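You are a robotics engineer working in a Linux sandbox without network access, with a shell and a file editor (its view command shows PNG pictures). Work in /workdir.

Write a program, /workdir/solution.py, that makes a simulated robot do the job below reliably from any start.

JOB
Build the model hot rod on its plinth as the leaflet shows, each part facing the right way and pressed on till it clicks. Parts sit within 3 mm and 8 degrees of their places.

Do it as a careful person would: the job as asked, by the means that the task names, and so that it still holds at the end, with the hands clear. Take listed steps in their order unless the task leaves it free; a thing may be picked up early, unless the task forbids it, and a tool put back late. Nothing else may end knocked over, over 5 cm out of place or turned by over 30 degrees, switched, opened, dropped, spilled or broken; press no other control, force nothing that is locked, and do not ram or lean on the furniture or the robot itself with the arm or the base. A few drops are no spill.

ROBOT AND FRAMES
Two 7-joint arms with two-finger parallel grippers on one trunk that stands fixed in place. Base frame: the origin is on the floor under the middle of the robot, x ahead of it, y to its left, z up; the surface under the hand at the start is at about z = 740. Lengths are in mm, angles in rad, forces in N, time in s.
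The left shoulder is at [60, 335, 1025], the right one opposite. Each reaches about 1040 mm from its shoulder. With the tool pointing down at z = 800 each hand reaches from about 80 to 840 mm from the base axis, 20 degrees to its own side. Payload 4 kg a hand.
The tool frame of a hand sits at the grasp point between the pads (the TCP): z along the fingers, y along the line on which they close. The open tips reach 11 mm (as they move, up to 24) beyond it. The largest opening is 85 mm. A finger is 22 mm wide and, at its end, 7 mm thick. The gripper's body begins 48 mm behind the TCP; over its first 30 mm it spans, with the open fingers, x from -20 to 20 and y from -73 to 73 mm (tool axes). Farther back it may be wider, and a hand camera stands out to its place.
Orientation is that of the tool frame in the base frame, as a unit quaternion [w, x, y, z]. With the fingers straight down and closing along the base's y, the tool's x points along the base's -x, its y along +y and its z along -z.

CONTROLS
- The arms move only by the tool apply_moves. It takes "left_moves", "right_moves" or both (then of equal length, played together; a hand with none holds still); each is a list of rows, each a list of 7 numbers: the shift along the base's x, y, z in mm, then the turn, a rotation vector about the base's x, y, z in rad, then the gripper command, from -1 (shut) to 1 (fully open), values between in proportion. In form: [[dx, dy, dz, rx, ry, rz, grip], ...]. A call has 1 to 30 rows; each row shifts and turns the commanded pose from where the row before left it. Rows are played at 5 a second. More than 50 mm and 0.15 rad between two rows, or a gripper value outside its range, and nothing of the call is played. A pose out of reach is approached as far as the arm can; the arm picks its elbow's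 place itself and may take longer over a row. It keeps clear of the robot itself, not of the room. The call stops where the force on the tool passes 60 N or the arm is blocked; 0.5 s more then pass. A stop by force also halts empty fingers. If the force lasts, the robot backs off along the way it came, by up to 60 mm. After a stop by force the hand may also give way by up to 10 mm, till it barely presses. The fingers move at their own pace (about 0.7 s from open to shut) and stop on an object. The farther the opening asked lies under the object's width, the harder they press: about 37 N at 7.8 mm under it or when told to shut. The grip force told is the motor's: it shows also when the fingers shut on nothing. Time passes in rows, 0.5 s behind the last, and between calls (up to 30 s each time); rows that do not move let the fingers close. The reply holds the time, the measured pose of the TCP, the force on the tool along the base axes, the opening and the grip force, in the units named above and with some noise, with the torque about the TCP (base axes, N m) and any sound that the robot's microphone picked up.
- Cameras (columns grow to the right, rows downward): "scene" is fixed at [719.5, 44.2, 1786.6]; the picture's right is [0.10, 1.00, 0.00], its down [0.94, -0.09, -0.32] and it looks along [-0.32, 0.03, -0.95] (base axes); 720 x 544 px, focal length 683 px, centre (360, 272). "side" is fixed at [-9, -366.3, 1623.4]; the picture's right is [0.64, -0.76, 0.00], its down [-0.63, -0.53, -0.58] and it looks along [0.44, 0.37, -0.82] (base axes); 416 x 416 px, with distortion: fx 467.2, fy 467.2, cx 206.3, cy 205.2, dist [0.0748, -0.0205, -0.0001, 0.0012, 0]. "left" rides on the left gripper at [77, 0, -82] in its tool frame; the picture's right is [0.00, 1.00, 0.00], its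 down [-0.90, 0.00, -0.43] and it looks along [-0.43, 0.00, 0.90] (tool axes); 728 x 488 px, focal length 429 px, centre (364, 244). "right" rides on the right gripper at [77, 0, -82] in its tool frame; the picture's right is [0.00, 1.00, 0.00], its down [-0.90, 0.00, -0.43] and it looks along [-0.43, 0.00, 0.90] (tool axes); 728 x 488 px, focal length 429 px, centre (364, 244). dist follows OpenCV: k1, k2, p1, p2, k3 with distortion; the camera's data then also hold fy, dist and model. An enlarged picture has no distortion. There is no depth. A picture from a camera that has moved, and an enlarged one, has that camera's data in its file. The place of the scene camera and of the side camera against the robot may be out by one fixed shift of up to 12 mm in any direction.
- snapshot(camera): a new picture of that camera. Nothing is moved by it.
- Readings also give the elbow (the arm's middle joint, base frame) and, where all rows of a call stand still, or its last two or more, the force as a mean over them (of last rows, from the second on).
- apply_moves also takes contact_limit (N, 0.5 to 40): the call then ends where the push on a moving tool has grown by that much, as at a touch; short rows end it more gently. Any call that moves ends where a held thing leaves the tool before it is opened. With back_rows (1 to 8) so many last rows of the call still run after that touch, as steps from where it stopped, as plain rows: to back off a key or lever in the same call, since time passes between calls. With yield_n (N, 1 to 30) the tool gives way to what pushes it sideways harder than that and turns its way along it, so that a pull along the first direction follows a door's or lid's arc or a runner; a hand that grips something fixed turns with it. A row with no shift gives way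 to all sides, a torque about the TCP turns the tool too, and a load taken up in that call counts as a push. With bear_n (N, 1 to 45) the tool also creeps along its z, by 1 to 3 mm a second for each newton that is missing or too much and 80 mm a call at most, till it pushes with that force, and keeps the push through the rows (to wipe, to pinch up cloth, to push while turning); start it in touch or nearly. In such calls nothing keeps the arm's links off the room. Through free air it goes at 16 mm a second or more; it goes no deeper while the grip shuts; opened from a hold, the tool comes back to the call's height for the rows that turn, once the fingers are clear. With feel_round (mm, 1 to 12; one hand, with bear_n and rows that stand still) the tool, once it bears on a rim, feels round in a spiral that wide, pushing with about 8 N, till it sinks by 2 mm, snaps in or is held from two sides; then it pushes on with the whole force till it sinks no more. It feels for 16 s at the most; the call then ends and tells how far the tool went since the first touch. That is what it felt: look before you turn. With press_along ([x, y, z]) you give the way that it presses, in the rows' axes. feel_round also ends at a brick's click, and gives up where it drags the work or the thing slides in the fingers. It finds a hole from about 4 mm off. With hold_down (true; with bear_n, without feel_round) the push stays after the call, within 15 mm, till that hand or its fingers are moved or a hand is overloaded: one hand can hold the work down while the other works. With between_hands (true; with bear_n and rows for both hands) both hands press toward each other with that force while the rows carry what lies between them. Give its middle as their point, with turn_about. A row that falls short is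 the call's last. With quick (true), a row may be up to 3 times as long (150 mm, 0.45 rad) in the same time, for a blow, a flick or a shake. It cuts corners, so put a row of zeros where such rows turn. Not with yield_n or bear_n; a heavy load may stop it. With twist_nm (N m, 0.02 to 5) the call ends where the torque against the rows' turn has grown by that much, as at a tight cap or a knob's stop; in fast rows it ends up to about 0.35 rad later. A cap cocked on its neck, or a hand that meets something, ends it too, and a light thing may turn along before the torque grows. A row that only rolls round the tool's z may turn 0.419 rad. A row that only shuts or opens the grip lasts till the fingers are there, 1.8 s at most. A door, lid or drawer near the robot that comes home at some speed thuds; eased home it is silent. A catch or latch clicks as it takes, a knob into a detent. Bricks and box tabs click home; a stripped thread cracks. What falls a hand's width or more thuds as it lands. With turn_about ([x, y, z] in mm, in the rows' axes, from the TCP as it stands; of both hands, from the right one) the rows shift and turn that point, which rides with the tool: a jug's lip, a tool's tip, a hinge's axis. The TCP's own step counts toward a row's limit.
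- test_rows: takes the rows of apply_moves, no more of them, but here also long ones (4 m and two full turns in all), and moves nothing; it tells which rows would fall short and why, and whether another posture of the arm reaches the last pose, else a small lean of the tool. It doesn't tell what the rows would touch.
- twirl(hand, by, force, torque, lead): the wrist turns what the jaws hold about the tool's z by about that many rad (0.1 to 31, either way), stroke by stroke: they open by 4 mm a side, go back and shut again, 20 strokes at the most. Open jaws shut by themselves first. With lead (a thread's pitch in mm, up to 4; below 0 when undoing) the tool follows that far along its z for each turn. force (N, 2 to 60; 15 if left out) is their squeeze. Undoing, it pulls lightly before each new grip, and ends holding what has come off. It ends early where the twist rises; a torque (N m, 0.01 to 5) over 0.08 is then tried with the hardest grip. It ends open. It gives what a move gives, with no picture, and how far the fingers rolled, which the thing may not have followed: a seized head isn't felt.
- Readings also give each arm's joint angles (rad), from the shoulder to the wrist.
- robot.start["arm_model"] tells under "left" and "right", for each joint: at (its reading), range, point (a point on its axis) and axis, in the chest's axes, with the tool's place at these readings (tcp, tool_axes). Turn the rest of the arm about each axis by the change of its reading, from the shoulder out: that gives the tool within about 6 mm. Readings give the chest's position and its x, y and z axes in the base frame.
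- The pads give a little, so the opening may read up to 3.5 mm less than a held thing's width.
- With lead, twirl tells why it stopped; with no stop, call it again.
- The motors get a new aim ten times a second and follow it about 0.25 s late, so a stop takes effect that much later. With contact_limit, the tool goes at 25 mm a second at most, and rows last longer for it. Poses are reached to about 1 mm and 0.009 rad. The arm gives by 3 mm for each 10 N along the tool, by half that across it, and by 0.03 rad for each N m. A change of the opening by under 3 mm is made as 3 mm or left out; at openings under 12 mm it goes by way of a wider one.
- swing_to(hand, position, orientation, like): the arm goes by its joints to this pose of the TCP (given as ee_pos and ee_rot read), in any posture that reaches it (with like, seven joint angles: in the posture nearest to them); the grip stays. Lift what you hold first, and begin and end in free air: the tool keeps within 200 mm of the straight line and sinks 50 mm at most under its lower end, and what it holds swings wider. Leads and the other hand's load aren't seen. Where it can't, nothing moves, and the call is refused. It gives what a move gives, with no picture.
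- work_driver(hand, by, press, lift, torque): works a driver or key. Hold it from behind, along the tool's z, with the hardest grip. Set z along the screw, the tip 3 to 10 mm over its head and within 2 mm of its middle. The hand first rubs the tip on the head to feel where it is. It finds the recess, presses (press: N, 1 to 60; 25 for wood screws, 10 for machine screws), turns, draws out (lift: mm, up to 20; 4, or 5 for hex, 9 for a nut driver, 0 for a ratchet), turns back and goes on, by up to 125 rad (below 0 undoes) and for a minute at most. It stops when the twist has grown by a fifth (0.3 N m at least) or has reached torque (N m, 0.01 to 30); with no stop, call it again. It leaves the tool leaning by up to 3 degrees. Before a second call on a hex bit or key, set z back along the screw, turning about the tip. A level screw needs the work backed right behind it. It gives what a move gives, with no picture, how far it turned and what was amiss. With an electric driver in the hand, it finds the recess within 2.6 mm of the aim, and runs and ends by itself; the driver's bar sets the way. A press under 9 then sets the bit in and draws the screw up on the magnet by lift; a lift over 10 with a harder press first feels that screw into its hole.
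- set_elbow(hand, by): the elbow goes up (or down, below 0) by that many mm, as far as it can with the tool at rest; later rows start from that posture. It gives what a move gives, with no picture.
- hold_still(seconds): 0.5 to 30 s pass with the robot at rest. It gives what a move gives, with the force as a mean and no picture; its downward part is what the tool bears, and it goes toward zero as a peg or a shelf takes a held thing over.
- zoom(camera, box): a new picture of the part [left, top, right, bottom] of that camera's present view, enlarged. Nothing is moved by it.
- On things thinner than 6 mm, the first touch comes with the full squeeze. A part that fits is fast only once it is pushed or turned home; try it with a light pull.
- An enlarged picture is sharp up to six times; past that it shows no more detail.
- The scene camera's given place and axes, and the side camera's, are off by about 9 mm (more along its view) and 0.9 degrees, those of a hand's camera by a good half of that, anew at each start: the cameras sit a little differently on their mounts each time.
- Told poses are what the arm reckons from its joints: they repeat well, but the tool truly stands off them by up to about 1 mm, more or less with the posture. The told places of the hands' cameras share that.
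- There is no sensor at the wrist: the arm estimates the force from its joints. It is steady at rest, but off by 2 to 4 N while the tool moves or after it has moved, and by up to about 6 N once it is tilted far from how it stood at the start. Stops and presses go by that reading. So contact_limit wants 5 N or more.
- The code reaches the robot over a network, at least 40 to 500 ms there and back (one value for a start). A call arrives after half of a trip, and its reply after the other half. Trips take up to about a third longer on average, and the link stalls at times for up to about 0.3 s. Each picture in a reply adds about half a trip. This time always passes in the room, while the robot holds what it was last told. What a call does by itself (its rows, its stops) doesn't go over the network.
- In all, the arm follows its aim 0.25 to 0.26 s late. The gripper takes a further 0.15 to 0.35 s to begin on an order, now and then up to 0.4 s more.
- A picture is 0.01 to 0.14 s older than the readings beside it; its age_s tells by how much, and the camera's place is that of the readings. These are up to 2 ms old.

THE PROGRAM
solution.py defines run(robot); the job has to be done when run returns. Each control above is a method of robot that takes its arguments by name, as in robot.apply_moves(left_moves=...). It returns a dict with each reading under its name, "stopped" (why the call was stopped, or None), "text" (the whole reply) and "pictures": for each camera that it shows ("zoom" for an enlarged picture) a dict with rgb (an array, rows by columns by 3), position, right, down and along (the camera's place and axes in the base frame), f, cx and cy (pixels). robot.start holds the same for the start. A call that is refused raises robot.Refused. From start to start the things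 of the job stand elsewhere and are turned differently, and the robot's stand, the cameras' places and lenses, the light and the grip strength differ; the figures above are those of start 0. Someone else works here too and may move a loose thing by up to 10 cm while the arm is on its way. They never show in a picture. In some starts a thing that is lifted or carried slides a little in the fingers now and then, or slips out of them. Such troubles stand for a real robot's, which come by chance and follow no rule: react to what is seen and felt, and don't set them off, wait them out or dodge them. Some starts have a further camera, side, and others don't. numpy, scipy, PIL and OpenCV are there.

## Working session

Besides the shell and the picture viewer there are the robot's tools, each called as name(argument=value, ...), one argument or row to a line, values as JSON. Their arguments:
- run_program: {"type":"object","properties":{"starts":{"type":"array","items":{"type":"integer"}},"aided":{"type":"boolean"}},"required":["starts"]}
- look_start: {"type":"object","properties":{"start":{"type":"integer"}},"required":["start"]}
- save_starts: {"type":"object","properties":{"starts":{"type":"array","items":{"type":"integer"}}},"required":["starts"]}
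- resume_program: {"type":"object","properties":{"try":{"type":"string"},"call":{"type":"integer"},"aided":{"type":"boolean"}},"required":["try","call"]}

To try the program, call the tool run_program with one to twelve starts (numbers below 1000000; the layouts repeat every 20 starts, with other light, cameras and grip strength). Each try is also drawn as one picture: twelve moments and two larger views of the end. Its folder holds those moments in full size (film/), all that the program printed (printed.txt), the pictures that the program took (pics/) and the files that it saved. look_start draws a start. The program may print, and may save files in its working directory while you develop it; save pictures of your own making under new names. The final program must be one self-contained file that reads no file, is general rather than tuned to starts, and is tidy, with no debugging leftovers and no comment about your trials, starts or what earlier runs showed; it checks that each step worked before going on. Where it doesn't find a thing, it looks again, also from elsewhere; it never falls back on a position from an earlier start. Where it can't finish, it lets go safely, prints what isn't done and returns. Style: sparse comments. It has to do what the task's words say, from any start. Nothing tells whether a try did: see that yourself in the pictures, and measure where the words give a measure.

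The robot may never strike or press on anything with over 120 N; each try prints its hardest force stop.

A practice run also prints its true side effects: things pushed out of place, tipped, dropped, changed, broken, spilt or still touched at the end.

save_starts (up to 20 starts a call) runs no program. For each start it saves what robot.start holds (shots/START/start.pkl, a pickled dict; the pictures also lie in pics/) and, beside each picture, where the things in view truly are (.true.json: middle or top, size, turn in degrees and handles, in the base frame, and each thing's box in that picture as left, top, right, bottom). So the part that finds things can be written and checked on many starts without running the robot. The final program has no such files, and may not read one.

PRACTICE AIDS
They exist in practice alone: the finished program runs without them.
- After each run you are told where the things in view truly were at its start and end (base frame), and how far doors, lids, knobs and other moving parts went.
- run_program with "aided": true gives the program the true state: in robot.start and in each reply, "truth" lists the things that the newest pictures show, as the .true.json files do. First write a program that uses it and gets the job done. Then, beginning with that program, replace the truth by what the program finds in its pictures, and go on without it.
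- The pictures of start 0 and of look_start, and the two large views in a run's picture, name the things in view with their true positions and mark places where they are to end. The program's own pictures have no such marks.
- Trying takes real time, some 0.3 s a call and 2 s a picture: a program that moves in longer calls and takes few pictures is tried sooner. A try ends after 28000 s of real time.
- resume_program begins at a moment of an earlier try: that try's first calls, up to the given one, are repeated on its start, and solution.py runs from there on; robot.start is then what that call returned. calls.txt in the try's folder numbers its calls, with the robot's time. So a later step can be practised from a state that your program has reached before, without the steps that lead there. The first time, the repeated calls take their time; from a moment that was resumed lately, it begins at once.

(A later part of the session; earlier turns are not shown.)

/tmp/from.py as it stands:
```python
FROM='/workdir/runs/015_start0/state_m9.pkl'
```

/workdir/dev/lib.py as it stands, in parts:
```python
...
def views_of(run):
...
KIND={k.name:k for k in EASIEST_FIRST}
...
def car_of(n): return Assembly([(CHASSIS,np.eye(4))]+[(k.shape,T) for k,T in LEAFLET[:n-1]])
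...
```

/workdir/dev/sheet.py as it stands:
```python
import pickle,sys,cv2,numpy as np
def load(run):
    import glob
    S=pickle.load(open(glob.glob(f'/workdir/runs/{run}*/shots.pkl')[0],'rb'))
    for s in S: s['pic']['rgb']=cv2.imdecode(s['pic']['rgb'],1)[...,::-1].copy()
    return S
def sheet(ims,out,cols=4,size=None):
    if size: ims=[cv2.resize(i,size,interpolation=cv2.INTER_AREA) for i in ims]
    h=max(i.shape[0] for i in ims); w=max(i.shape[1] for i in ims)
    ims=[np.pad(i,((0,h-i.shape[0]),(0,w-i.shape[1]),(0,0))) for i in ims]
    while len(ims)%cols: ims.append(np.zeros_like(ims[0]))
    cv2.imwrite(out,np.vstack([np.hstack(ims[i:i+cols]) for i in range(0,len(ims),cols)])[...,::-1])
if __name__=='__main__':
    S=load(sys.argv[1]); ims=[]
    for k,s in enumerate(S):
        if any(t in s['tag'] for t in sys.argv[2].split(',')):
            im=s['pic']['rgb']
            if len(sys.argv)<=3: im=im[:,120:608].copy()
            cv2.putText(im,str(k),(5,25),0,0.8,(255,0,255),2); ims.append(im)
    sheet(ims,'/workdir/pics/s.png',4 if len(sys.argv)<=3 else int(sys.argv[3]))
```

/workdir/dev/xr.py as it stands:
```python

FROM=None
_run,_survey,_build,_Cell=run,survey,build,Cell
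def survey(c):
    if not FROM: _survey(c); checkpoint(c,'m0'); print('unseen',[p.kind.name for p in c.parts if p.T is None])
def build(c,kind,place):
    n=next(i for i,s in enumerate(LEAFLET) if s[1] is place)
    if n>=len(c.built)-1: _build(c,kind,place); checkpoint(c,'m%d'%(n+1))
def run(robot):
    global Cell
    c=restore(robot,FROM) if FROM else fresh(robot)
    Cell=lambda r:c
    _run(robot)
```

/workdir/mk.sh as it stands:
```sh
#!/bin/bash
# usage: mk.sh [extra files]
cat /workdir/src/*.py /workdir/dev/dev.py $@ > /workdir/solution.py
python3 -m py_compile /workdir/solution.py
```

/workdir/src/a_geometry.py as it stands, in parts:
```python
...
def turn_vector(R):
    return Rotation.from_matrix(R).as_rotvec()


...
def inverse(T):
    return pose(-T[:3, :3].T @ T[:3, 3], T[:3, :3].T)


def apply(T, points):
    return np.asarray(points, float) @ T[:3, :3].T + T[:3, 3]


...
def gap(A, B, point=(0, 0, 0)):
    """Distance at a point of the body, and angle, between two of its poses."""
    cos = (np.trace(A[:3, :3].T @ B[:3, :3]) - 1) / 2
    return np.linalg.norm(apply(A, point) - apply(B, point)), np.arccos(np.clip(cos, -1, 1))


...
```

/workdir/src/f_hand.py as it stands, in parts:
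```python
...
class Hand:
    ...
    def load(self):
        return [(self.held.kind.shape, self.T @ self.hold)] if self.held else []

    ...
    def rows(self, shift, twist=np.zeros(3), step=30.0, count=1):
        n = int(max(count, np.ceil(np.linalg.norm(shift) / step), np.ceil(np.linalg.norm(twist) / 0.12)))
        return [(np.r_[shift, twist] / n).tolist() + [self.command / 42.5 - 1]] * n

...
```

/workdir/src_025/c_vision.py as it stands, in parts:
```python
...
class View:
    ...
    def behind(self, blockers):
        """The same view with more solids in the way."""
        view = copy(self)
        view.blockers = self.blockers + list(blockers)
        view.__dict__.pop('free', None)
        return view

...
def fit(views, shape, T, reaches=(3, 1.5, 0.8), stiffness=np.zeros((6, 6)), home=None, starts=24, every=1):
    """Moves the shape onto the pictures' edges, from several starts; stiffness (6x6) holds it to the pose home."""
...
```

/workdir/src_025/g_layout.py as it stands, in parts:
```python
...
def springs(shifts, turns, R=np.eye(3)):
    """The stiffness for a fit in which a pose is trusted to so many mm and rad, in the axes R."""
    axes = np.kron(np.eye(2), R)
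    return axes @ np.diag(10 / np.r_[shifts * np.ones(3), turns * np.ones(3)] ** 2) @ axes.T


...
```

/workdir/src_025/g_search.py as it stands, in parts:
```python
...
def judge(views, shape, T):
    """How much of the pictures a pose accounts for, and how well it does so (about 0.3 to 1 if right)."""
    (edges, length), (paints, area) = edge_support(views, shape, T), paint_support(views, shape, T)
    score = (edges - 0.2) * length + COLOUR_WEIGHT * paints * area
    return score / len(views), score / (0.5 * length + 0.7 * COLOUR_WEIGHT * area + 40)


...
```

```bash
cd /workdir; cat > /tmp/s.py <<'E'
import sys; sys.path.insert(0,'/workdir/dev')
from lib import *
D=pickle.load(open('/tmp/hd2_026_start0.pkl','rb'))+pickle.load(open('/tmp/hd2_026_start6.pkl','rb'))
def ch(r,f):
    c=KIND[r['name']].shape.centre
    return '%s %s'%((apply(f,c)-apply(r['hold'],c)).round(1),np.degrees(turn_vector(f[:3,:3]@r['hold'][:3,:3].T)).round(0))
for r in D:
    q=np.array([j[1] for j in r['j']]); sc=np.array([j[0] for j in r['j']]); e=np.array([j[0] for j in r['e']])
    b=(q-[0,0.02,0.05,0.1]).argmax()
    if (q.max()<0.5 or b>1) and not (r['run'][-1]=='9' and r['k']>205) : print(r['run'][-1],r['k'],r['name'][:8],'w%.0f'%r['w'],'q',q,'e',e,b,ch(r,r['found'][b]))
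E
python3 /tmp/s.py
```

```text
0 48 wide whe w49 q [0.59 0.86 0.92 0.94] e [0.54 0.73 0.78 0.79] 2 [-0.1 -1.  -0.1] [0. 0. 0.]
0 66 engine b w42 q [0.68 0.69 0.69 0.79] e [0.55 0.56 0.56 0.63] 3 [ 0.9 -0.2 -1.4] [1. 0. 0.]
0 111 blower w40 q [0.35 0.54 0.62 0.63] e [0.36 0.49 0.55 0.55] 2 [-0.2 -1.2 -0.1] [-1.  1. -1.]
0 114 blower w20 q [0.23 0.42 0.82 0.83] e [0.23 0.39 0.7  0.7 ] 2 [-0.6 -1.9 -0.4] [-1.  0. -1.]
0 126 air scoo w28 q [0.62 0.69 0.73 0.73] e [0.6  0.68 0.7  0.7 ] 2 [ 0.1 -0.2  0.1] [ 1. -1.  2.]
0 128 air scoo w28 q [0.63 0.64 0.75 0.78] e [0.59 0.61 0.7  0.76] 2 [-0.2 -0.5 -0.1] [ 1. -0.  2.]
0 130 air scoo w28 q [0.57 0.61 0.72 0.77] e [0.54 0.58 0.68 0.75] 2 [ 0.1 -0.6  0.1] [ 1. -0.  2.]
0 141 headlamp w12 q [0.26 0.48 0.54 0.57] e [0.39 0.56 0.61 0.64] 2 [-1.1  0.2 -0.9] [-0. -1.  1.]
0 153 radiator w34 q [0.38 0.42 0.49 0.49] e [0.55 0.57 0.67 0.67] 2 [ 0.  -0.8  0. ] [-0.  0. -0.]
0 171 steering w15 q [0.32 0.62 0.79 0.83] e [0.41 0.59 0.7  0.73] 2 [ 1.  -1.   0.6] [ 1. -1. -2.]
0 182 seat w8 q [0.44 0.45 0.48 0.48] e [0.49 0.5  0.54 0.54] 0 [0.  0.1 0. ] [-0.  0. -0.]
0 185 seat w8 q [0.44 0.58 0.7  0.7 ] e [0.5  0.6  0.7  0.69] 2 [ 0.1 -0.9  0.1] [-0. -1.  0.]
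2 71 exhaust w31 q [0.27 0.46 0.63 0.62] e [0.37 0.49 0.6  0.6 ] 2 [ 0.  -1.3  0.1] [-0. -0.  0.]
2 73 exhaust w31 q [0.56 0.6  0.65 0.66] e [0.53 0.57 0.6  0.6 ] 2 [-0.  -0.5  0. ] [0. 0. 0.]
2 79 exhaust w31 q [0.27 0.37 0.59 0.59] e [0.33 0.39 0.54 0.54] 2 [ 0.  -1.2  0.1] [ 0. -3. -1.]
2 93 blower w20 q [0.57 0.73 0.87 0.86] e [0.49 0.61 0.69 0.69] 2 [-0.1  0.7 -0.1] [1. 0. 0.]
2 95 blower w20 q [0.76 0.79 0.88 0.88] e [0.64 0.66 0.71 0.71] 2 [-0.  -0.1 -0. ] [1. 0. 0.]
2 115 headlamp w12 q [0.6  0.66 0.73 0.73] e [0.6  0.64 0.7  0.7 ] 2 [-0.3 -0.5 -0.1] [-1. -0.  1.]
2 123 radiator w34 q [0.71 0.74 0.78 0.8 ] e [0.63 0.69 0.73 0.75] 2 [0.3 0.2 0.2] [1. 0. 1.]
2 126 radiator w34 q [0.65 0.67 0.72 0.73] e [0.65 0.67 0.73 0.73] 2 [-0.1 -0.4 -0. ] [ 1. -0.  0.]
2 144 steering w15 q [0.59 0.68 0.72 0.77] e [0.56 0.61 0.64 0.68] 3 [ 0.9  0.5 -0.4] [ 1. -0.  1.]
2 160 seat w8 q [0.61 0.69 0.8  0.79] e [0.53 0.57 0.66 0.65] 2 [-0.   1.6  0.1] [ 2. -0.  1.]
2 185 windscre w52 q [0.77 0.8  0.85 0.85] e [0.66 0.69 0.73 0.73] 2 [1.  0.7 0.7] [-4. -4. -3.]
2 186 windscre w52 q [0.77 0.77 0.85 0.84] e [0.67 0.66 0.73 0.73] 2 [-0.1  0.7 -0.1] [-4.  0. -3.]
2 211 tank w42 q [0.47 0.51 0.53 0.64] e [0.42 0.45 0.47 0.56] 3 [ 1.9  0.2 -1.7] [ 2. -1.  0.]
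2 215 tank w42 q [0.41 0.45 0.49 0.61] e [0.39 0.41 0.44 0.55] 3 [ 0.   0.3 -2.4] [ 1. -0. -1.]
2 230 roll bar w45 q [0.59 0.86 0.92 0.92] e [0.48 0.68 0.72 0.71] 2 [-0.5  1.1 -0.4] [-0. -1. -0.]
2 232 roll bar w45 q [0.84 0.86 0.91 0.92] e [0.68 0.7  0.74 0.74] 2 [0.1 0.6 0.1] [1. 0. 1.]
4 32 narrow w w40 q [0.12 0.53 0.57 0.73] e [0.29 0.61 0.63 0.78] 3 [-3.1  0.3 -0.2] [-1. -1. -0.]
4 44 narrow w w39 q [0.59 0.8  0.82 0.92] e [0.57 0.71 0.72 0.8 ] 3 [ 1.7  0.5 -0.6] [-0.  2.  0.]
4 48 narrow w w39 q [0.81 0.82 0.81 0.94] e [0.71 0.72 0.72 0.82] 3 [ 0.9 -0.2 -1.7] [ 0. -1. -0.]
4 80 exhaust w31 q [0.17 0.24 0.61 0.61] e [0.27 0.31 0.54 0.54] 2 [-1.5 -0.3 -1. ] [ 4.  1. -9.]
4 101 radiator w34 q [0.39 0.47 0.69 0.71] e [0.39 0.46 0.65 0.68] 2 [ 0.1 -0.9  0.1] [ 0. -0.  1.]
4 107 blower w20 q [0.28 0.57 0.77 0.77] e [0.29 0.51 0.66 0.66] 2 [ 0.6 -1.3  0.5] [-2. -0.  0.]
4 110 roll bar w45 q [0.71 0.82 0.87 0.88] e [0.59 0.67 0.71 0.72] 2 [-0.2  0.7 -0.1] [0. 0. 0.]
4 113 roll bar w45 q [0.6  0.7  0.86 0.9 ] e [0.52 0.59 0.7  0.73] 2 [-0.1  1.4  0. ] [-0. -0. -1.]
4 116 roll bar w5 q [0.02 0.55 0.68 0.68] e [0.16 0.56 0.67 0.66] 2 [0.9 1.4 0.7] [-0.  0.  1.]
4 122 blower w20 q [0.67 0.75 0.82 0.81] e [0.57 0.64 0.68 0.67] 2 [ 0.2 -0.3  0.1] [-2. -1. -0.]
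4 125 blower w20 q [0.4  0.51 0.65 0.72] e [0.39 0.51 0.62 0.69] 3 [-1.  -0.2  0.5] [-2. -0. -2.]
4 147 tank w42 q [0.27 0.72 0.83 0.88] e [0.26 0.63 0.72 0.75] 2 [-0.5  0.8 -0.4] [ 2. -2.  2.]
4 150 tank w42 q [0.47 0.83 0.88 0.89] e [0.41 0.7  0.74 0.75] 2 [-0.1  0.7 -0.1] [1. 0. 2.]
5 53 wide whe w50 q [0.5  0.89 0.97 1.  ] e [0.44 0.73 0.79 0.81] 2 [0.6 1.1 0.4] [-0. -0. -1.]
5 80 exhaust w31 q [0.16 0.55 0.63 0.64] e [0.27 0.49 0.54 0.55] 2 [1.3 1.1 0.9] [ 1. -2.  0.]
5 81 exhaust w31 q [0.6  0.61 0.65 0.66] e [0.53 0.54 0.56 0.57] 2 [-0.1  0.4 -0.1] [-1.  0. -1.]
5 86 exhaust w31 q [0.27 0.41 0.67 0.67] e [0.36 0.44 0.61 0.61] 2 [0.5 1.5 0.3] [ 0. -1.  0.]
5 96 exhaust w31 q [0.46 0.58 0.68 0.69] e [0.44 0.51 0.58 0.58] 2 [-0.1 -1.1  0. ] [-0. -1. -0.]
5 104 blower w40 q [0.44 0.63 0.75 0.76] e [0.42 0.56 0.64 0.65] 2 [0.4 1.3 0.2] [ 0. -0.  0.]
5 107 blower w20 q [0.62 0.77 0.94 0.94] e [0.53 0.64 0.74 0.74] 2 [-0.4 -0.4 -0.3] [ 2. -1. -0.]
5 109 blower w20 q [0.58 0.82 0.91 0.95] e [0.49 0.68 0.73 0.75] 2 [ 1.  -0.   0.8] [ 1.  0. -0.]
5 115 air scoo w26 q [0.5  0.61 0.66 0.67] e [0.48 0.57 0.61 0.62] 2 [-0.6 -0.3 -0.5] [-1. -2.  1.]
5 117 air scoo w26 q [0.63 0.65 0.71 0.71] e [0.58 0.6  0.64 0.65] 2 [-0.1 -0.3 -0.1] [-1.  0.  1.]
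5 127 headlamp w12 q [0.26 0.46 0.66 0.62] e [0.34 0.48 0.64 0.61] 2 [-0.4  1.1 -0.3] [ 3. -1.  0.]
5 131 headlamp w22 q [0.15 0.48 0.49 0.45] e [0.18 0.54 0.55 0.51] 1 [ 0.7 -0.   0.7] [-0. -0. -0.]
5 134 headlamp w22 q [0.15 0.5  0.5  0.49] e [0.33 0.67 0.69 0.68] 1 [-1.3  0.1 -1.2] [-0. -1.  0.]
5 139 headlamp w12 q [0.37 0.53 0.61 0.61] e [0.42 0.54 0.6  0.61] 2 [-0.4  0.9 -0.3] [ 2.  0. -0.]
5 142 headlamp w22 q [0.01 0.38 0.42 0.43] e [0.17 0.57 0.59 0.59] 2 [-0.8  0.5 -0.8] [-0.  1.  1.]
5 157 radiator w0 q [-0.15 -0.13 -0.13 -0.14] e [0.15 0.16 0.16 0.18] 0 [0. 0. 0.] [ 0. -0.  0.]
5 171 radiator w34 q [0.34 0.42 0.41 0.44] e [0.55 0.62 0.61 0.63] 1 [0.5 0.2 0.4] [-0.  2.  0.]
5 177 body w58 q [0.31 0.52 0.54 0.64] e [0.31 0.47 0.48 0.56] 3 [1.1 0.6 2.7] [-1. -1.  0.]
5 216 seat w8 q [0.48 0.62 0.77 0.78] e [0.49 0.59 0.69 0.7 ] 2 [ 0.  -1.2 -0.1] [1. 0. 0.]
5 218 seat w8 q [0.68 0.63 0.63 0.78] e [0.62 0.58 0.6  0.69] 3 [ 0.5 -0.5 -0.4] [ 1. -0.  1.]
6 24 narrow w w40 q [0.55 0.86 0.9  0.9 ] e [0.54 0.77 0.8  0.8 ] 2 [-0.1  0.9 -0.1] [-0. -0.  0.]
6 32 narrow w w40 q [0.49 0.7  0.94 0.94] e [0.47 0.62 0.79 0.79] 2 [-0.2  1.4 -0.1] [-0.  0.  1.]
6 40 wide whe w49 q [0.53 0.8  0.84 0.84] e [0.48 0.68 0.71 0.72] 2 [ 0.2 -1.   0.2] [-0.  0. -0.]
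6 50 wide whe w49 q [0.51 0.72 0.8  0.91] e [0.48 0.62 0.68 0.76] 3 [ 0.6  1.2 -0.9] [-0. -0. -0.]
6 60 engine b w42 q [0.39 0.76 0.86 0.86] e [0.39 0.62 0.69 0.69] 2 [-0.3  2.2 -0.1] [1. 0. 0.]
6 74 exhaust w31 q [0.3  0.5  0.61 0.64] e [0.34 0.46 0.54 0.55] 2 [-0.6  1.1 -0.4] [-0. -0. -0.]
6 94 exhaust w34 q [0.26 0.67 0.72 0.73] e [0.3  0.56 0.59 0.59] 2 [ 1.8 -0.6  1.7] [-1.  4. -2.]
6 95 exhaust w34 q [0.62 0.66 0.7  0.71] e [0.52 0.55 0.57 0.58] 2 [-0.2 -0.4 -0.2] [-2. -1. -2.]
6 98 exhaust w31 q [0.18 0.67 0.72 0.73] e [0.28 0.57 0.6  0.61] 2 [ 1.5 -0.9  1.1] [-1. -2. -1.]
6 102 exhaust w31 q [0.35 0.63 0.67 0.67] e [0.37 0.55 0.57 0.57] 2 [0.6 0.7 0.5] [-0. -0. -0.]
6 110 exhaust w31 q [0.29 0.62 0.69 0.74] e [0.36 0.59 0.64 0.68] 3 [-0.   0.9  0.1] [-0. -5. -1.]
6 111 exhaust w31 q [0.7  0.72 0.78 0.78] e [0.62 0.63 0.68 0.68] 2 [-0.1  0.4 -0. ] [-1.  0. -1.]
6 122 blower w20 q [0.41 0.59 0.78 0.8 ] e [0.38 0.52 0.66 0.67] 2 [-0.3  1.5 -0.2] [2. 1. 0.]
6 124 blower w20 q [0.61 0.72 0.8  0.81] e [0.56 0.64 0.71 0.71] 2 [-0.   0.9 -0. ] [ 1. -0. -0.]
6 132 air scoo w28 q [0.5  0.51 0.55 0.56] e [0.43 0.45 0.48 0.48] 2 [0.1 0.6 0.1] [ 3. -0.  2.]
6 134 air scoo w28 q [0.5  0.51 0.56 0.56] e [0.44 0.44 0.48 0.48] 2 [0.1 0.5 0.1] [ 2. -0.  1.]
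6 150 headlamp w22 q [0.46 0.48 0.48 0.49] e [0.5  0.52 0.52 0.53] 1 [0.2 0.  0.2] [-0. -0.  0.]
6 158 headlamp w12 q [0.29 0.45 0.6  0.6 ] e [0.36 0.48 0.6  0.6 ] 2 [-0.2  1.  -0.1] [0. 0. 0.]
6 161 headlamp w22 q [0.43 0.45 0.47 0.46] e [0.47 0.49 0.5  0.5 ] 1 [0.2 0.  0.2] [-0.  1.  0.]
6 164 headlamp w22 q [0.18 0.55 0.62 0.59] e [0.2  0.58 0.66 0.63] 2 [-0.9  0.4 -0.8] [-0.  2.  0.]
6 169 headlamp w12 q [0.48 0.56 0.62 0.62] e [0.5  0.57 0.62 0.63] 2 [-0.2  0.5 -0.1] [1. 0. 0.]
6 175 headlamp w22 q [0.44 0.46 0.5  0.51] e [0.48 0.5  0.54 0.54] 2 [-0.2  0.3 -0.1] [-1.  1.  0.]
6 178 headlamp w22 q [0.46 0.47 0.46 0.46] e [0.5  0.51 0.5  0.51] 0 [ 0. -0.  0.] [ 0.  0. -0.]
6 194 headlamp w12 q [0.61 0.68 0.75 0.76] e [0.62 0.69 0.75 0.76] 2 [0.  0.9 0. ] [-0. -0. -1.]
6 204 radiator w34 q [0.15 0.35 0.53 0.55] e [0.28 0.47 0.62 0.64] 2 [0.8 1.3 0.6] [1. 1. 1.]
6 205 radiator w34 q [0.35 0.45 0.5  0.56] e [0.47 0.57 0.6  0.66] 3 [-0.7  0.8  1. ] [ 0. -0. -0.]
6 224 steering w15 q [0.4  0.61 0.73 0.72] e [0.44 0.58 0.66 0.65] 2 [ 0.4 -0.9  0.2] [-1. -1.  0.]
6 229 steering w23 q [0.57 0.72 0.77 0.79] e [0.54 0.64 0.67 0.68] 2 [0.4 0.1 0.3] [-2. -0. -1.]
6 231 steering w23 q [0.53 0.6  0.64 0.64] e [0.52 0.57 0.6  0.6 ] 2 [-0.5 -0.4 -0.3] [-1. -1. -0.]
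6 239 seat w8 q [0.22 0.5  0.66 0.62] e [0.35 0.55 0.69 0.64] 2 [ 0.8 -1.1  0.8] [-1. -0. -0.]
6 250 seat w8 q [0.22 0.58 0.69 0.69] e [0.35 0.62 0.7  0.7 ] 2 [1.5 0.9 1.1] [-0.  0.  0.]
6 272 tank w42 q [0.22 0.75 0.8  0.81] e [0.29 0.67 0.71 0.72] 2 [ 1.4 -0.9  1.1] [-0. -1. -0.]
6 296 roll bar w45 q [0.27 0.41 0.79 0.8 ] e [0.34 0.45 0.7  0.71] 2 [-0.3  0.2 -0.2] [-0. -2.  8.]
6 298 roll bar w43 q [0.07 0.18 0.23 0.23] e [0.22 0.3  0.32 0.32] 2 [-1.8  0.1 -1.1] [-3.  2. -1.]
6 300 roll bar w42 q [0.01 0.1  0.08 0.08] e [0.34 0.41 0.35 0.36] 1 [0.6 0.  0.3] [-0. -8. -0.]
6 407 roll bar w44 q [0.22 0.24 0.78 0.78] e [0.29 0.29 0.67 0.67] 2 [-0.5 -0.1 -0.4] [ -0.  -0. -10.]
6 414 roll bar w44 q [0.25 0.27 0.88 0.88] e [0.28 0.29 0.71 0.71] 2 [0.4 0.1 0.3] [-0.  0. 10.]
7 31 narrow w w39 q [0.65 0.87 0.92 0.94] e [0.59 0.75 0.78 0.8 ] 2 [0.4 0.7 0.3] [ 0.  1. -0.]
7 43 wide whe w49 q [0.75 0.79 0.82 0.86] e [0.7  0.73 0.75 0.79] 2 [0.3 0.5 0.3] [-1.  0. -0.]
7 51 wide whe w49 q [0.38 0.71 0.87 0.89] e [0.38 0.61 0.73 0.75] 2 [1.  1.5 1. ] [-1.  0. -0.]
7 115 air scoo w26 q [0.57 0.65 0.69 0.7 ] e [0.51 0.57 0.61 0.62] 2 [-0.1 -0.4 -0.1] [-1. -0. -1.]
7 117 air scoo w26 q [0.37 0.35 0.32 0.35] e [0.33 0.29 0.29 0.32] 0 [ 0. -0.  0.] [-0.  0. -0.]
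8 24 narrow w w39 q [0.46 0.71 0.77 0.79] e [0.47 0.66 0.71 0.72] 2 [-0.2 -0.9 -0.1] [-0. -1.  0.]
8 82 exhaust w31 q [0.19 0.6  0.65 0.65] e [0.35 0.63 0.66 0.66] 2 [-0.7 -0.8 -0.6] [-0. -0.  0.]
8 104 air scoo w18 q [0.26 0.55 0.59 0.57] e [0.38 0.6  0.63 0.61] 2 [0.9 0.2 0.8] [-0. -1. -2.]
8 109 air scoo w26 q [0.66 0.67 0.74 0.74] e [0.6  0.61 0.67 0.67] 2 [0.  0.3 0. ] [1. 0. 1.]
8 111 air scoo w26 q [0.19 0.34 0.33 0.24] e [0.26 0.38 0.39 0.32] 1 [-0.  0. -0.] [ 0. -8.  0.]
8 115 air scoo w26 q [0.42 0.61 0.66 0.67] e [0.32 0.49 0.55 0.58] 2 [2.3 0.2 2.5] [-0. -3.  2.]
8 119 air scoo w26 q [0.6  0.65 0.72 0.71] e [0.58 0.64 0.73 0.72] 2 [ 0.2 -0.2  0.2] [-2.  1.  0.]
8 123 air scoo w26 q [0.59 0.62 0.66 0.66] e [0.52 0.54 0.58 0.57] 2 [-0.2 -0.3 -0.2] [-1. -0. -1.]
8 125 air scoo w26 q [0.4  0.42 0.43 0.45] e [0.34 0.46 0.38 0.41] 0 [ 0. -0.  0.] [ 0. -0. -0.]
8 127 air scoo w26 q [0.45 0.42 0.47 0.46] e [0.45 0.42 0.47 0.46] 0 [-0.1  0.  -0.1] [ 0. -0. -0.]
8 166 headlamp w22 q [0.38 0.44 0.62 0.69] e [0.42 0.48 0.62 0.67] 3 [0.4 1.1 1. ] [ 0.  2. -0.]
8 171 headlamp w12 q [0.34 0.52 0.59 0.59] e [0.4  0.54 0.59 0.59] 2 [ 0.1 -0.8  0.1] [ 0. -0.  0.]
8 174 headlamp w22 q [0.13 0.51 0.54 0.54] e [0.22 0.6  0.64 0.68] 2 [-0.5 -0.3 -0.5] [ 0. -2.  0.]
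8 190 headlamp w22 q [0.18 0.51 0.58 0.58] e [0.28 0.61 0.68 0.68] 2 [-0.5 -0.4 -0.5] [ 0. -3.  0.]
8 198 headlamp w22 q [0.25 0.5  0.56 0.53] e [0.36 0.62 0.68 0.7 ] 2 [-0.4 -0.3 -0.4] [ 0. -2. -0.]
8 206 headlamp w22 q [0.2  0.55 0.62 0.61] e [0.3  0.68 0.77 0.75] 2 [-0.7 -0.3 -0.7] [ 0.  1. -0.]
8 209 headlamp w12 q [0.46 0.7  0.79 0.8 ] e [0.5  0.69 0.77 0.78] 2 [-0.1 -0.8 -0.1] [ 0. -2.  1.]
8 211 headlamp w12 q [0.58 0.67 0.74 0.77] e [0.59 0.67 0.72 0.76] 2 [-0.3 -0.5 -0.2] [ 1. -0.  1.]
8 217 radiator w34 q [0.58 0.6  0.75 0.79] e [0.55 0.58 0.75 0.81] 2 [ 0.  -0.7 -0. ] [-1. -1. -1.]
8 220 radiator w34 q [0.42 0.69 0.79 0.79] e [0.37 0.62 0.71 0.71] 2 [-0.6 -0.8 -0.5] [-0. -0.  0.]
8 293 roll bar w45 q [0.86 0.89 0.93 0.91] e [0.68 0.7  0.73 0.71] 2 [ 0.6 -0.5  0.4] [-0. -0. -0.]
9 40 wide whe w49 q [0.51 0.56 0.55 0.69] e [0.61 0.65 0.65 0.75] 3 [ 0.5 -0.1 -1.3] [ 0. -3. -1.]
9 84 exhaust w31 q [0.33 0.67 0.73 0.73] e [0.36 0.57 0.62 0.61] 2 [-0.   0.8  0. ] [ 0. -5.  1.]
9 111 air scoo w18 q [0.28 0.4  0.67 0.61] e [0.41 0.51 0.7  0.67] 2 [ 0.3 -0.5  0.3] [-3.  0. -2.]
9 114 air scoo w26 q [0.26 0.38 0.56 0.57] e [0.34 0.42 0.57 0.57] 2 [-1.  -0.7 -0.8] [ 1.  0. -4.]
9 120 air scoo w26 q [0.34 0.33 0.35 0.35] e [0.29 0.36 0.37 0.36] 0 [0. 0. 0.] [-0. -0.  0.]
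9 122 air scoo w26 q [0.4  0.42 0.34 0.4 ] e [0.57 0.59 0.55 0.57] 0 [-0.  0. -0.] [-0. -0.  0.]
9 132 air scoo w26 q [0.53 0.76 0.83 0.86] e [0.43 0.64 0.71 0.73] 2 [ 0.4 -0.5  0.3] [-1.  1.  1.]
9 134 air scoo w26 q [0.73 0.74 0.81 0.8 ] e [0.61 0.61 0.68 0.68] 2 [-0.1 -0.2 -0. ] [-0. -0.  2.]
9 136 air scoo w26 q [0.73 0.74 0.81 0.83] e [0.61 0.62 0.69 0.72] 2 [-0.1 -0.3 -0.1] [ 0. -0.  2.]
9 145 headlamp w22 q [0.64 0.66 0.74 0.73] e [0.67 0.68 0.76 0.76] 2 [-0.1  0.3 -0.1] [-1. -0. -0.]
9 148 headlamp w12 q [0.33 0.49 0.76 0.76] e [0.39 0.52 0.75 0.75] 2 [-0.5  1.  -0.3] [ 2.  0. -0.]
9 165 radiator w34 q [0.18 0.53 0.57 0.58] e [0.33 0.62 0.66 0.67] 2 [2.4 0.4 2. ] [-1. -1. -0.]
9 171 body w58 q [0.38 0.62 0.64 0.83] e [0.36 0.51 0.52 0.65] 3 [1.6 0.  4.1] [0. 2. 0.]
9 187 steering w23 q [0.51 0.52 0.61 0.61] e [0.5  0.5  0.57 0.57] 2 [-0.1 -0.4 -0. ] [0. 0. 4.]
9 191 steering w23 q [0.41 0.39 0.39 0.4 ] e [0.49 0.46 0.46 0.47] 0 [-0. -0. -0.] [ 0.  0. -0.]
9 193 steering w23 q [0.4  0.39 0.46 0.48] e [0.48 0.46 0.52 0.53] 2 [-2.5 -1.4 -1.5] [-2.  4. -2.]
9 195 steering w23 q [0.39 0.39 0.45 0.43] e [0.47 0.46 0.5  0.49] 2 [-1.6 -0.6 -1. ] [-0.  2. -0.]
9 197 steering w23 q [0.37 0.39 0.41 0.43] e [0.46 0.46 0.48 0.48] 0 [-0.  0. -0.] [-0.  0.  0.]
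9 199 steering w23 q [0.39 0.34 0.42 0.45] e [0.47 0.43 0.49 0.5 ] 0 [-0. -0.  0.] [-0. -0.  0.]
9 201 steering w23 q [0.37 0.35 0.42 0.42] e [0.46 0.44 0.49 0.49] 2 [-2.9 -0.9 -1.8] [-1.  5. -2.]
9 203 steering w23 q [0.34 0.32 0.44 0.46] e [0.44 0.42 0.51 0.52] 2 [-3.5 -1.7 -2.1] [-0.  4. -1.]
9 205 steering w23 q [0.35 0.38 0.35 0.31] e [0.48 0.5  0.48 0.45] 1 [0.4 0.1 0.3] [0. 1. 0.]
```

```bash
cd /workdir; cat > /tmp/s.py <<'E'
import sys; sys.path.insert(0,'/workdir/dev')
from lib import *
D=pickle.load(open('/tmp/hd2_026_start0.pkl','rb'))+pickle.load(open('/tmp/hd2_026_start6.pkl','rb'))
last=None; rows=[]
for r in D:
    first=last is None or last['name']!=r['name'] or abs(last['old']-r['hold']).max()>1e-6
    last=r
    if not first or r['j'][3][1]<0.55: continue
    c=KIND[r['name']].shape.centre
    up=max((abs((r['hold'][:3,:3]@u)[2]) for u,_ in KIND[r['name']].faces))
    d=apply(r['found'][3],c)-apply(r['hold'],c)
    rows.append((r['run'][-1],r['name'],up,d))
for s in '02456789':
    d=np.array([x[3] for x in rows if x[0]==s and x[2]>0.97]); print(s,len(d),'median',np.median(d,0),'mad',1.48*np.median(abs(d-np.median(d,0)),0),'max',abs(d-np.median(d,0)).max(0))
for n in KIND:
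    d=np.array([x[3]-np.median([y[3] for y in rows if y[0]==x[0] and y[2]>0.97],0) for x in rows if x[1]==n and x[2]>0.97]); 
    if len(d): print('%-16s'%n,len(d),np.median(d,0),1.48*np.median(abs(d-np.median(d,0)),0))
E
python3 /tmp/s.py
```

```text
0 18 median [ 0.11 -0.44 -0.14] mad [0.92 0.55 0.49] max [1.64 1.4  0.93]
2 21 median [ 0.15 -0.13  0.06] mad [0.75 0.69 0.5 ] max [1.53 1.45 0.92]
4 15 median [0.1  0.12 0.2 ] mad [0.71 0.53 0.61] max [1.64 1.39 1.19]
5 25 median [ 0.17 -0.01 -0.11] mad [0.5  0.68 0.56] max [2.75 1.52 2.86]
6 22 median [0.39 0.47 0.25] mad [0.76 0.73 0.54] max [1.89 1.74 2.36]
7 9 median [0.23 0.21 0.06] mad [0.69 0.7  0.64] max [1.1  1.3  0.81]
8 21 median [ 0.26 -0.19 -0.32] mad [0.46 0.31 0.52] max [1.51 1.66 1.75]
9 12 median [-0.43 -0.11 -0.35] mad [0.6  0.37 0.48] max [2.06 0.69 4.41]
body             6 [0.56 0.5  0.47] [1.24 0.96 1.08]
engine block     8 [0.38 0.   0.06] [0.94 0.25 0.73]
air scoop        7 [-0.36 -0.25  0.01] [0.79 0.35 0.38]
radiator         5 [-0.28 -0.24  0.  ] [0.94 0.22 0.23]
tank             9 [0.17 0.2  0.  ] [0.39 0.33 0.19]
roll bar         9 [-0.65  0.28  0.1 ] [0.44 0.93 0.33]
wide wheel       13 [0.21 0.03 0.08] [0.46 0.73 0.36]
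narrow wheel     15 [ 0.    0.   -0.24] [0.38 0.47 0.3 ]
exhaust          16 [-0.27  0.05  0.02] [0.35 0.45 0.77]
seat             13 [ 0.39 -0.14 -0.1 ] [1.02 0.78 0.69]
blower           11 [-0.25 -0.06  0.22] [0.44 1.06 0.35]
windscreen       8 [-0.34  0.03  0.24] [0.99 0.47 0.84]
headlamp bar     13 [-0.01  0.02 -0.31] [0.4  0.81 0.35]
steering column  10 [ 0.53  0.06 -0.32] [0.64 0.51 0.28]
```

```bash
cd /workdir; cat > dev/hd2.py <<'E'
import sys,re; sys.path.insert(0,'/workdir/dev')
from lib import *
def newfit(views,shape,T,R,first):
    found=[T, fit(views, shape, T, (5, 2, 1, 0.6), springs(3,0.2), starts=60), fit(views, shape, T, (10,5, 2, 1, 0.6), springs((12,4,12),0.5,R), starts=90)]
    q=np.array([judge(views,shape,f)[1] for f in found]); b=(q-[0.1*first,0.04,0.1]).argmax()
    return found[b],q,b
out=[]
for run in sys.argv[1:]:
    get,RR,F=views_of(run); old=None; lname=None
    for tag,ks,name,T0,line in F:
        if tag!='hold': continue
        v=get(ks[0]); r=v.rec; sh=KIND[name].shape; R=v.tool[:3,:3]
        first=lname!=name or abs(old-r['held'][1]).max()>1e-6
        if first: hold=r['held'][1]
        old=inverse(v.tool)@T0; lname=name
        views=[v.behind([(car_of(r['built']),r['plinth'])])]
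        T,q,b=newfit(views,sh,v.tool@hold,R,first); new=inverse(v.tool)@T
        out.append(dict(run=run,k=ks[0],name=name,w=r['opening'],first=first,hold=hold,new=new,old=old,q=q,b=b)); hold=new
pickle.dump(out,open('/tmp/hd2_%s.pkl'%sys.argv[1],'wb'))
E
export OMP_NUM_THREADS=1 OPENBLAS_NUM_THREADS=1
python3 dev/hd2.py 026_start0 026_start2 026_start4 026_start5 & python3 dev/hd2.py 026_start6 026_start7 026_start8 026_start9 ; wait
cat > /tmp/s.py <<'E'
import sys; sys.path.insert(0,'/workdir/dev')
from lib import *
D=pickle.load(open('/tmp/hd2_026_start0.pkl','rb'))+pickle.load(open('/tmp/hd2_026_start6.pkl','rb'))
def ch(a,b): return '%s %s'%((a[:3,3]-b[:3,3]).round(1),np.degrees(turn_vector(a[:3,:3]@b[:3,:3].T)).round(0))
ratios=[]; n=0
for r in D:
    q=r['q'][r['b']]
    if r['first']: prev=q; dead=False
    if not r['first']: ratios.append(q/prev)
    if not dead and (q<0.42 or q/prev<0.8 or r['b']==2 or gap(r['new'],r['hold'])[1]>0.1 or gap(r['new'],r['old'])[0]>2): print(r['run'][-1],r['k'],r['name'][:8],'w%.0f'%r['w'],'F'*r['first'],'prev %.2f'%prev,r['q'],r['b'],ch(r['new'],r['hold']),'vs old',(r['new'][:3,3]-r['old'][:3,3]).round(1)); n+=1
    if q/prev<0.7 or q<0.33: dead=True
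    prev=q
print(np.percentile(ratios,[2,5,10,50]),np.bincount([r['b'] for r in D if not r['first']]))
E
python3 /tmp/s.py | cut -c1-150 | head -50
```

```text
Traceback (most recent call last):
  File "/tmp/s.py", line 10, in <module>
    if not dead and (q<0.42 or q/prev<0.8 or r['b']==2 or gap(r['new'],r['hold'])[1]>0.1 or gap(r['new'],r['old'])[0]>2): print(r['run'][-1],r['k'],r['name'][:8],'w%.0f'%r['w'],'F'*r['first'],'prev %.2f'%prev,r['q'],r['b'],ch(r['new'],r['hold']),'vs old',(r['new'][:3,3]-r['old'][:3,3]).round(1)); n+=1
                                                                                                                                                                                 ~~~^~~~~~~~~~~
TypeError: can't multiply sequence by non-int of type 'numpy.bool'
```

```bash
cd /workdir; sed -i "s/'F'\*r\['first'\]/'F'*int(r['first'])/" /tmp/s.py; python3 /tmp/s.py | cut -c1-150 | head -50
```

```text
0 114 blower w20 F prev 0.84 [0.19 0.84 0.84] 1 [-0.7 -1.9 -0.3] [-1.  0. -1.] vs old [ 1.5 -0.5 -1.6]
0 116 blower w20  prev 0.84 [0.75 0.85 0.85] 1 [-0.3 -0.  -0.1] [ 0. -0.  0.] vs old [ 1.3 -0.3 -1.6]
0 205 windscre w52  prev 0.90 [0.8  0.93 0.87] 1 [-0.   0.3  0.3] [ 0. -2.  0.] vs old [ 1.2 -0.4 -1.6]
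0 206 windscre w52  prev 0.93 [0.83 0.93 0.94] 1 [ 0.4  0.4 -1. ] [0. 2. 0.] vs old [ 1.8 -0.2 -2.5]
2 71 exhaust w31 F prev 0.63 [0.25 0.63 0.63] 1 [-0.1 -1.4  0.1] [-0. -0.  0.] vs old [-1.3 -0.3  2. ]
2 73 exhaust w31  prev 0.63 [0.61 0.67 0.25] 1 [ 0.  -0.2 -0.1] [0. 0. 0.] vs old [-1.5 -0.2  2.2]
2 128 radiator w34  prev 0.72 [0.56 0.58 0.25] 0 [-0.  0.  0.] [-0.  0. -0.] vs old [ 0.1 -0.4 -0.2]
2 171 seat w8  prev 0.70 [0.64 0.7  0.22] 1 [-0.2 -0.2 -0.2] [-0. -0.  0.] vs old [ 2.3 -0.1 -0.8]
2 175 seat w8  prev 0.59 [0.67 0.54 0.18] 0 [ 0. -0.  0.] [0. 0. 0.] vs old [ 1.9  0.4 -1. ]
2 177 seat w8  prev 0.67 [0.62 0.6  0.48] 0 [0. 0. 0.] [0. 0. 0.] vs old [ 1.8  0.4 -0.9]
2 207 tank w42  prev 0.67 [0.65 0.71 0.74] 1 [ 0.2 -0.  -0. ] [1. 1. 1.] vs old [16.3 -0.5  3.6]
2 209 tank w42  prev 0.71 [0.59 0.88 0.9 ] 1 [ 2.  -0.2 -0.3] [-0.  4. -0.] vs old [14.  -0.2 -0.3]
2 211 tank w42  prev 0.88 [0.53 0.65 0.88] 2 [ 6.5 -0.1 -4.9] [ 2. 15.  1.] vs old [19.6 -0.4 -2.3]
2 213 tank w42  prev 0.88 [0.82 0.89 0.89] 1 [ 0.1 -0.1  0.1] [-1.  1. -1.] vs old [19.8 -0.4 -2.6]
2 215 tank w42  prev 0.89 [0.45 0.61 0.87] 2 [ 4.2  0.1 -6. ] [ 1. 14.  1.] vs old [-1.4 -0.4  1.7]
2 217 tank w42  prev 0.87 [0.72 0.86 0.85] 1 [ 0.3  0.3 -0.1] [0. 0. 0.] vs old [-1.4 -0.2  1.5]
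2 219 tank w42  prev 0.86 [0.51 0.69 0.71] 1 [ 0.2 -0.1 -0.9] [-1.  2. -0.] vs old [-1.6 -0.2  1.9]
4 80 exhaust w31 F prev 0.60 [0.16 0.6  0.26] 1 [-1.2  1.1 -0.7] [ 4.  1. -8.] vs old [0.2 1.4 0.3]
4 122 blower w20 F prev 0.81 [0.61 0.74 0.81] 2 [-0.2  0.1  0.5] [-2. -1. -0.] vs old [-0.1  0.5  0.2]
5 115 air scoo w26 F prev 0.72 [0.49 0.65 0.72] 2 [-2.6 -0.2  0.9] [-1. -2.  3.] vs old [-2.   0.1  1.7]
5 117 air scoo w26  prev 0.72 [0.62 0.72 0.73] 1 [-0.2 -0.3  0. ] [-0.  0. -0.] vs old [-1.8 -0.1  1.7]
5 127 headlamp w12 F prev 0.73 [0.31 0.66 0.73] 2 [ 0.3  1.5 -1.2] [-0.  1. -1.] vs old [ 0.8  0.9 -0.8]
5 130 headlamp w22 F prev 0.67 [0.13 0.55 0.67] 2 [-0.1  0.9 -1. ] [0. 2. 3.] vs old [-0.   0.7  0.2]
5 131 headlamp w22  prev 0.67 [0.32 0.52 0.61] 2 [-1.1  0.7  2.4] [ 2. -0. -0.] vs old [-1.8  1.5  2. ]
5 142 headlamp w22 F prev 0.42 [-0.    0.42  0.41] 1 [-0.7  0.9 -0.8] [-1.  1.  1.] vs old [ 0.2  0.7 -0. ]
5 157 radiator w0 F prev 0.04 [-0.15 -0.12  0.04] 2 [13.8  0.7  4.4] [  3. -10.  -1.] vs old [ 0.6  0.9 -2.2]
5 169 radiator w34 F prev 0.67 [0.29 0.57 0.67] 2 [-0.4  0.8  4. ] [ 0. -0. -0.] vs old [-1.7  0.8  2.7]
5 171 radiator w34  prev 0.67 [0.49 0.56 0.6 ] 1 [-0.   0.2  0.2] [-0.  0. -0.] vs old [-2.3  1.   2.1]
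5 200 seat w8 F prev 0.61 [0.33 0.61 0.46] 1 [ 3.9  0.4 -1.3] [1. 8. 1.] vs old [ 0.1  0.3 -0.1]
5 245 tank w24  prev 0.83 [0.52 0.73 0.83] 2 [-0.3  4.1 -1. ] [-12.  -0.   0.] vs old [ 0.7  4.2 -1.1]
5 247 tank w24  prev 0.83 [0.68 0.83 0.83] 1 [ 0.  -0.1 -0.1] [-1. -0. -0.] vs old [ 0.6  4.4 -1. ]
5 249 tank w23  prev 0.83 [0.77 0.84 0.84] 1 [ 0.   0.3 -0.1] [ 0.  0. -0.] vs old [ 0.7  4.5 -1. ]
5 251 tank w23  prev 0.84 [0.81 0.83 0.83] 0 [0. 0. 0.] [ 0.  0. -0.] vs old [ 0.5  4.5 -0.9]
5 253 tank w23  prev 0.81 [0.81 0.83 0.84] 0 [0. 0. 0.] [0. 0. 0.] vs old [ 0.8  4.4 -1.2]
5 255 tank w23  prev 0.81 [0.69 0.84 0.84] 1 [-0.2 -0.2 -0.3] [ 0. -0.  0.] vs old [ 0.9  4.3 -1.2]
5 257 tank w23  prev 0.84 [0.76 0.84 0.84] 1 [ 0.1 -0.2  0.2] [ 0. -0.  0.] vs old [ 1.1  4.  -1.3]
5 259 tank w23  prev 0.84 [0.79 0.84 0.84] 1 [ 0.1 -0.1  0. ] [ 0. -0.  0.] vs old [ 1.   4.1 -1.1]
5 261 tank w23  prev 0.84 [0.75 0.81 0.81] 1 [-0.   0.4  0.1] [-0.  0. -0.] vs old [ 0.8  4.3 -1. ]
6 134 air scoo w28  prev 0.74 [0.71 0.75 0.54] 0 [0. 0. 0.] [-0. -0.  0.] vs old [-0.3  2.1  0.2]
6 136 air scoo w28  prev 0.71 [0.74 0.75 0.37] 0 [0. 0. 0.] [ 0.  0. -0.] vs old [-0.3  2.1  0.3]
6 138 air scoo w28  prev 0.74 [0.71 0.76 0.56] 1 [0.1 0.2 0. ] [-1.  0. -1.] vs old [-0.2  2.4  0.4]
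6 140 air scoo w28  prev 0.76 [0.61 0.75 0.45] 1 [-0.2  0.2 -0.2] [-1. -0. -0.] vs old [-0.4  2.9  0.5]
6 146 headlamp w12 F prev 0.72 [0.35 0.59 0.72] 2 [1.4 0.2 2.3] [ 1.  2. -1.] vs old [-0.5  0.1  0.9]
6 150 headlamp w22 F prev 0.59 [0.31 0.5  0.59] 2 [-0.4  1.   0.9] [ 4. -0.  4.] vs old [-0.4  1.1  0.5]
6 161 headlamp w22 F prev 0.66 [0.3  0.52 0.66] 2 [-0.6  2.   1.1] [-1.  0. -0.] vs old [-0.7  2.   0.8]
6 178 headlamp w22 F prev 0.65 [0.43 0.56 0.65] 2 [-0.7  2.   1. ] [-1.  0. -1.] vs old [-0.9  2.1  0.9]
6 181 headlamp w22 F prev 0.71 [0.3  0.62 0.71] 2 [ 0.7  1.4 -1.9] [1. 1. 1.] vs old [ 1.4  1.5 -1.6]
6 196 headlamp w12  prev 0.78 [0.61 0.66 0.78] 2 [ 1.  -0.3 -2.5] [1. 0. 1.] vs old [ 1.2  0.4 -2.8]
6 204 radiator w34 F prev 0.63 [0.13 0.63 0.68] 1 [0.6 2.3 1.1] [-0.  0. -1.] vs old [-1.6  1.8  1.7]
6 205 radiator w34  prev 0.63 [0.49 0.67 0.68] 1 [-0.1  0.4  0.3] [-0. -0.  0.] vs old [-1.6  2.2  1.8]
```

```bash
cd /workdir; python3 - <<'E'
import json,glob
j=json.load(open(glob.glob('/workdir/shots/0/pics/*scene*.true.json')[0]))
print(j.keys())
for t in j['things'][:5]: print(t)
E
cat dev/bias2.py | head -30; cat dev/from.sh
```

```text
dict_keys(['time_s', 'things'])
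{'name': 'chassis plinth', 'centre': [520.0, 70.0, 767.0], 'size': [270.0, 124.0, 54.0], 'yaw': -90.0, 'tilt': 0, 'foot_top_z': [740.0, 794.0], 'box': [269, 329, 455, 428]}
{'name': 'narrow wheel', 'centre': [339.0, 421.0, 768.0], 'size': [39.0, 39.0, 12.0], 'yaw': -87.0, 'tilt': 90, 'foot_top_z': [748.0, 787.0], 'box': [554, 234, 581, 249]}
{'name': 'narrow wheel', 'centre': [344.0, 331.0, 768.0], 'size': [39.0, 39.0, 12.0], 'yaw': -87.0, 'tilt': 90, 'foot_top_z': [748.0, 787.0], 'box': [500, 242, 526, 257]}
{'name': 'wide wheel', 'centre': [361.0, -154.0, 773.0], 'size': [49.0, 49.0, 22.0], 'yaw': -96.0, 'tilt': 90, 'foot_top_z': [748.0, 797.0], 'box': [189, 276, 223, 298]}
{'name': 'wide wheel', 'centre': [352.0, -244.0, 773.0], 'size': [49.0, 49.0, 22.0], 'yaw': -96.0, 'tilt': 90, 'foot_top_z': [748.0, 797.0], 'box': [131, 276, 165, 298]}
import sys,re; sys.path.insert(0,'/workdir/dev')
from lib import *
from collections import defaultdict
nums=lambda s:np.array(re.findall(r'-?\d+\.?\d*',s),float)
rows=defaultdict(list)
for d in sorted(sum((glob.glob(f'/workdir/runs/{r}_*') for r in sys.argv[1:]),[])):
    get,R,F=views_of(os.path.basename(d)); L=open(d+'/log.txt').read().split('\n'); tries=[]
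    for l in L:
        f=l.split(None,4)
        if len(f)<5: continue
        m=f[4]
        if m.startswith('off'): aim=nums(m.split(']')[0]); v=int(f[3][1:])-1; pend=True
        elif m.startswith('fed') and 'pend' in dir() and pend:
            pend=False; x=nums(m); rec=R[v]; T=rec['tool']; k=rec['held'][0]
            if k is None: continue
            P=T@rec['held'][1]; Fr=frame(-P[:3,2],T[:3,1])
            tries.append((k,aim,x[0],aim+(x[1:4]@Fr)[:2],rec['hand'],np.degrees(tilt_of(T)),rec['opening'],x[4:7]@Fr))
        elif m.startswith('MOUNTED') and tries:
            k,aim,short,b,h,tilt,w,force=tries[-1]
            rows[k].append(f"{d[-7:].split('t')[-1]}{h[0]} w{w:.0f} ({b[0]:.1f},{b[1]:.1f}) s"+','.join('%.1f'%t[2] for t in tries[-7:])); tries=[]
for k,r in rows.items():
    if 'wheel' not in k: print(k+':',' | '.join(r))
#!/bin/bash
# usage: from.sh run state
f=$(ls /workdir/runs/$1*/state_$2.pkl); echo "FROM='$f'" > /tmp/from.py; /workdir/mk.sh /workdir/dev/xr.py /tmp/from.py $3; grep "checkpoint $2\$" $(dirname $f)/log.txt; echo $f
```

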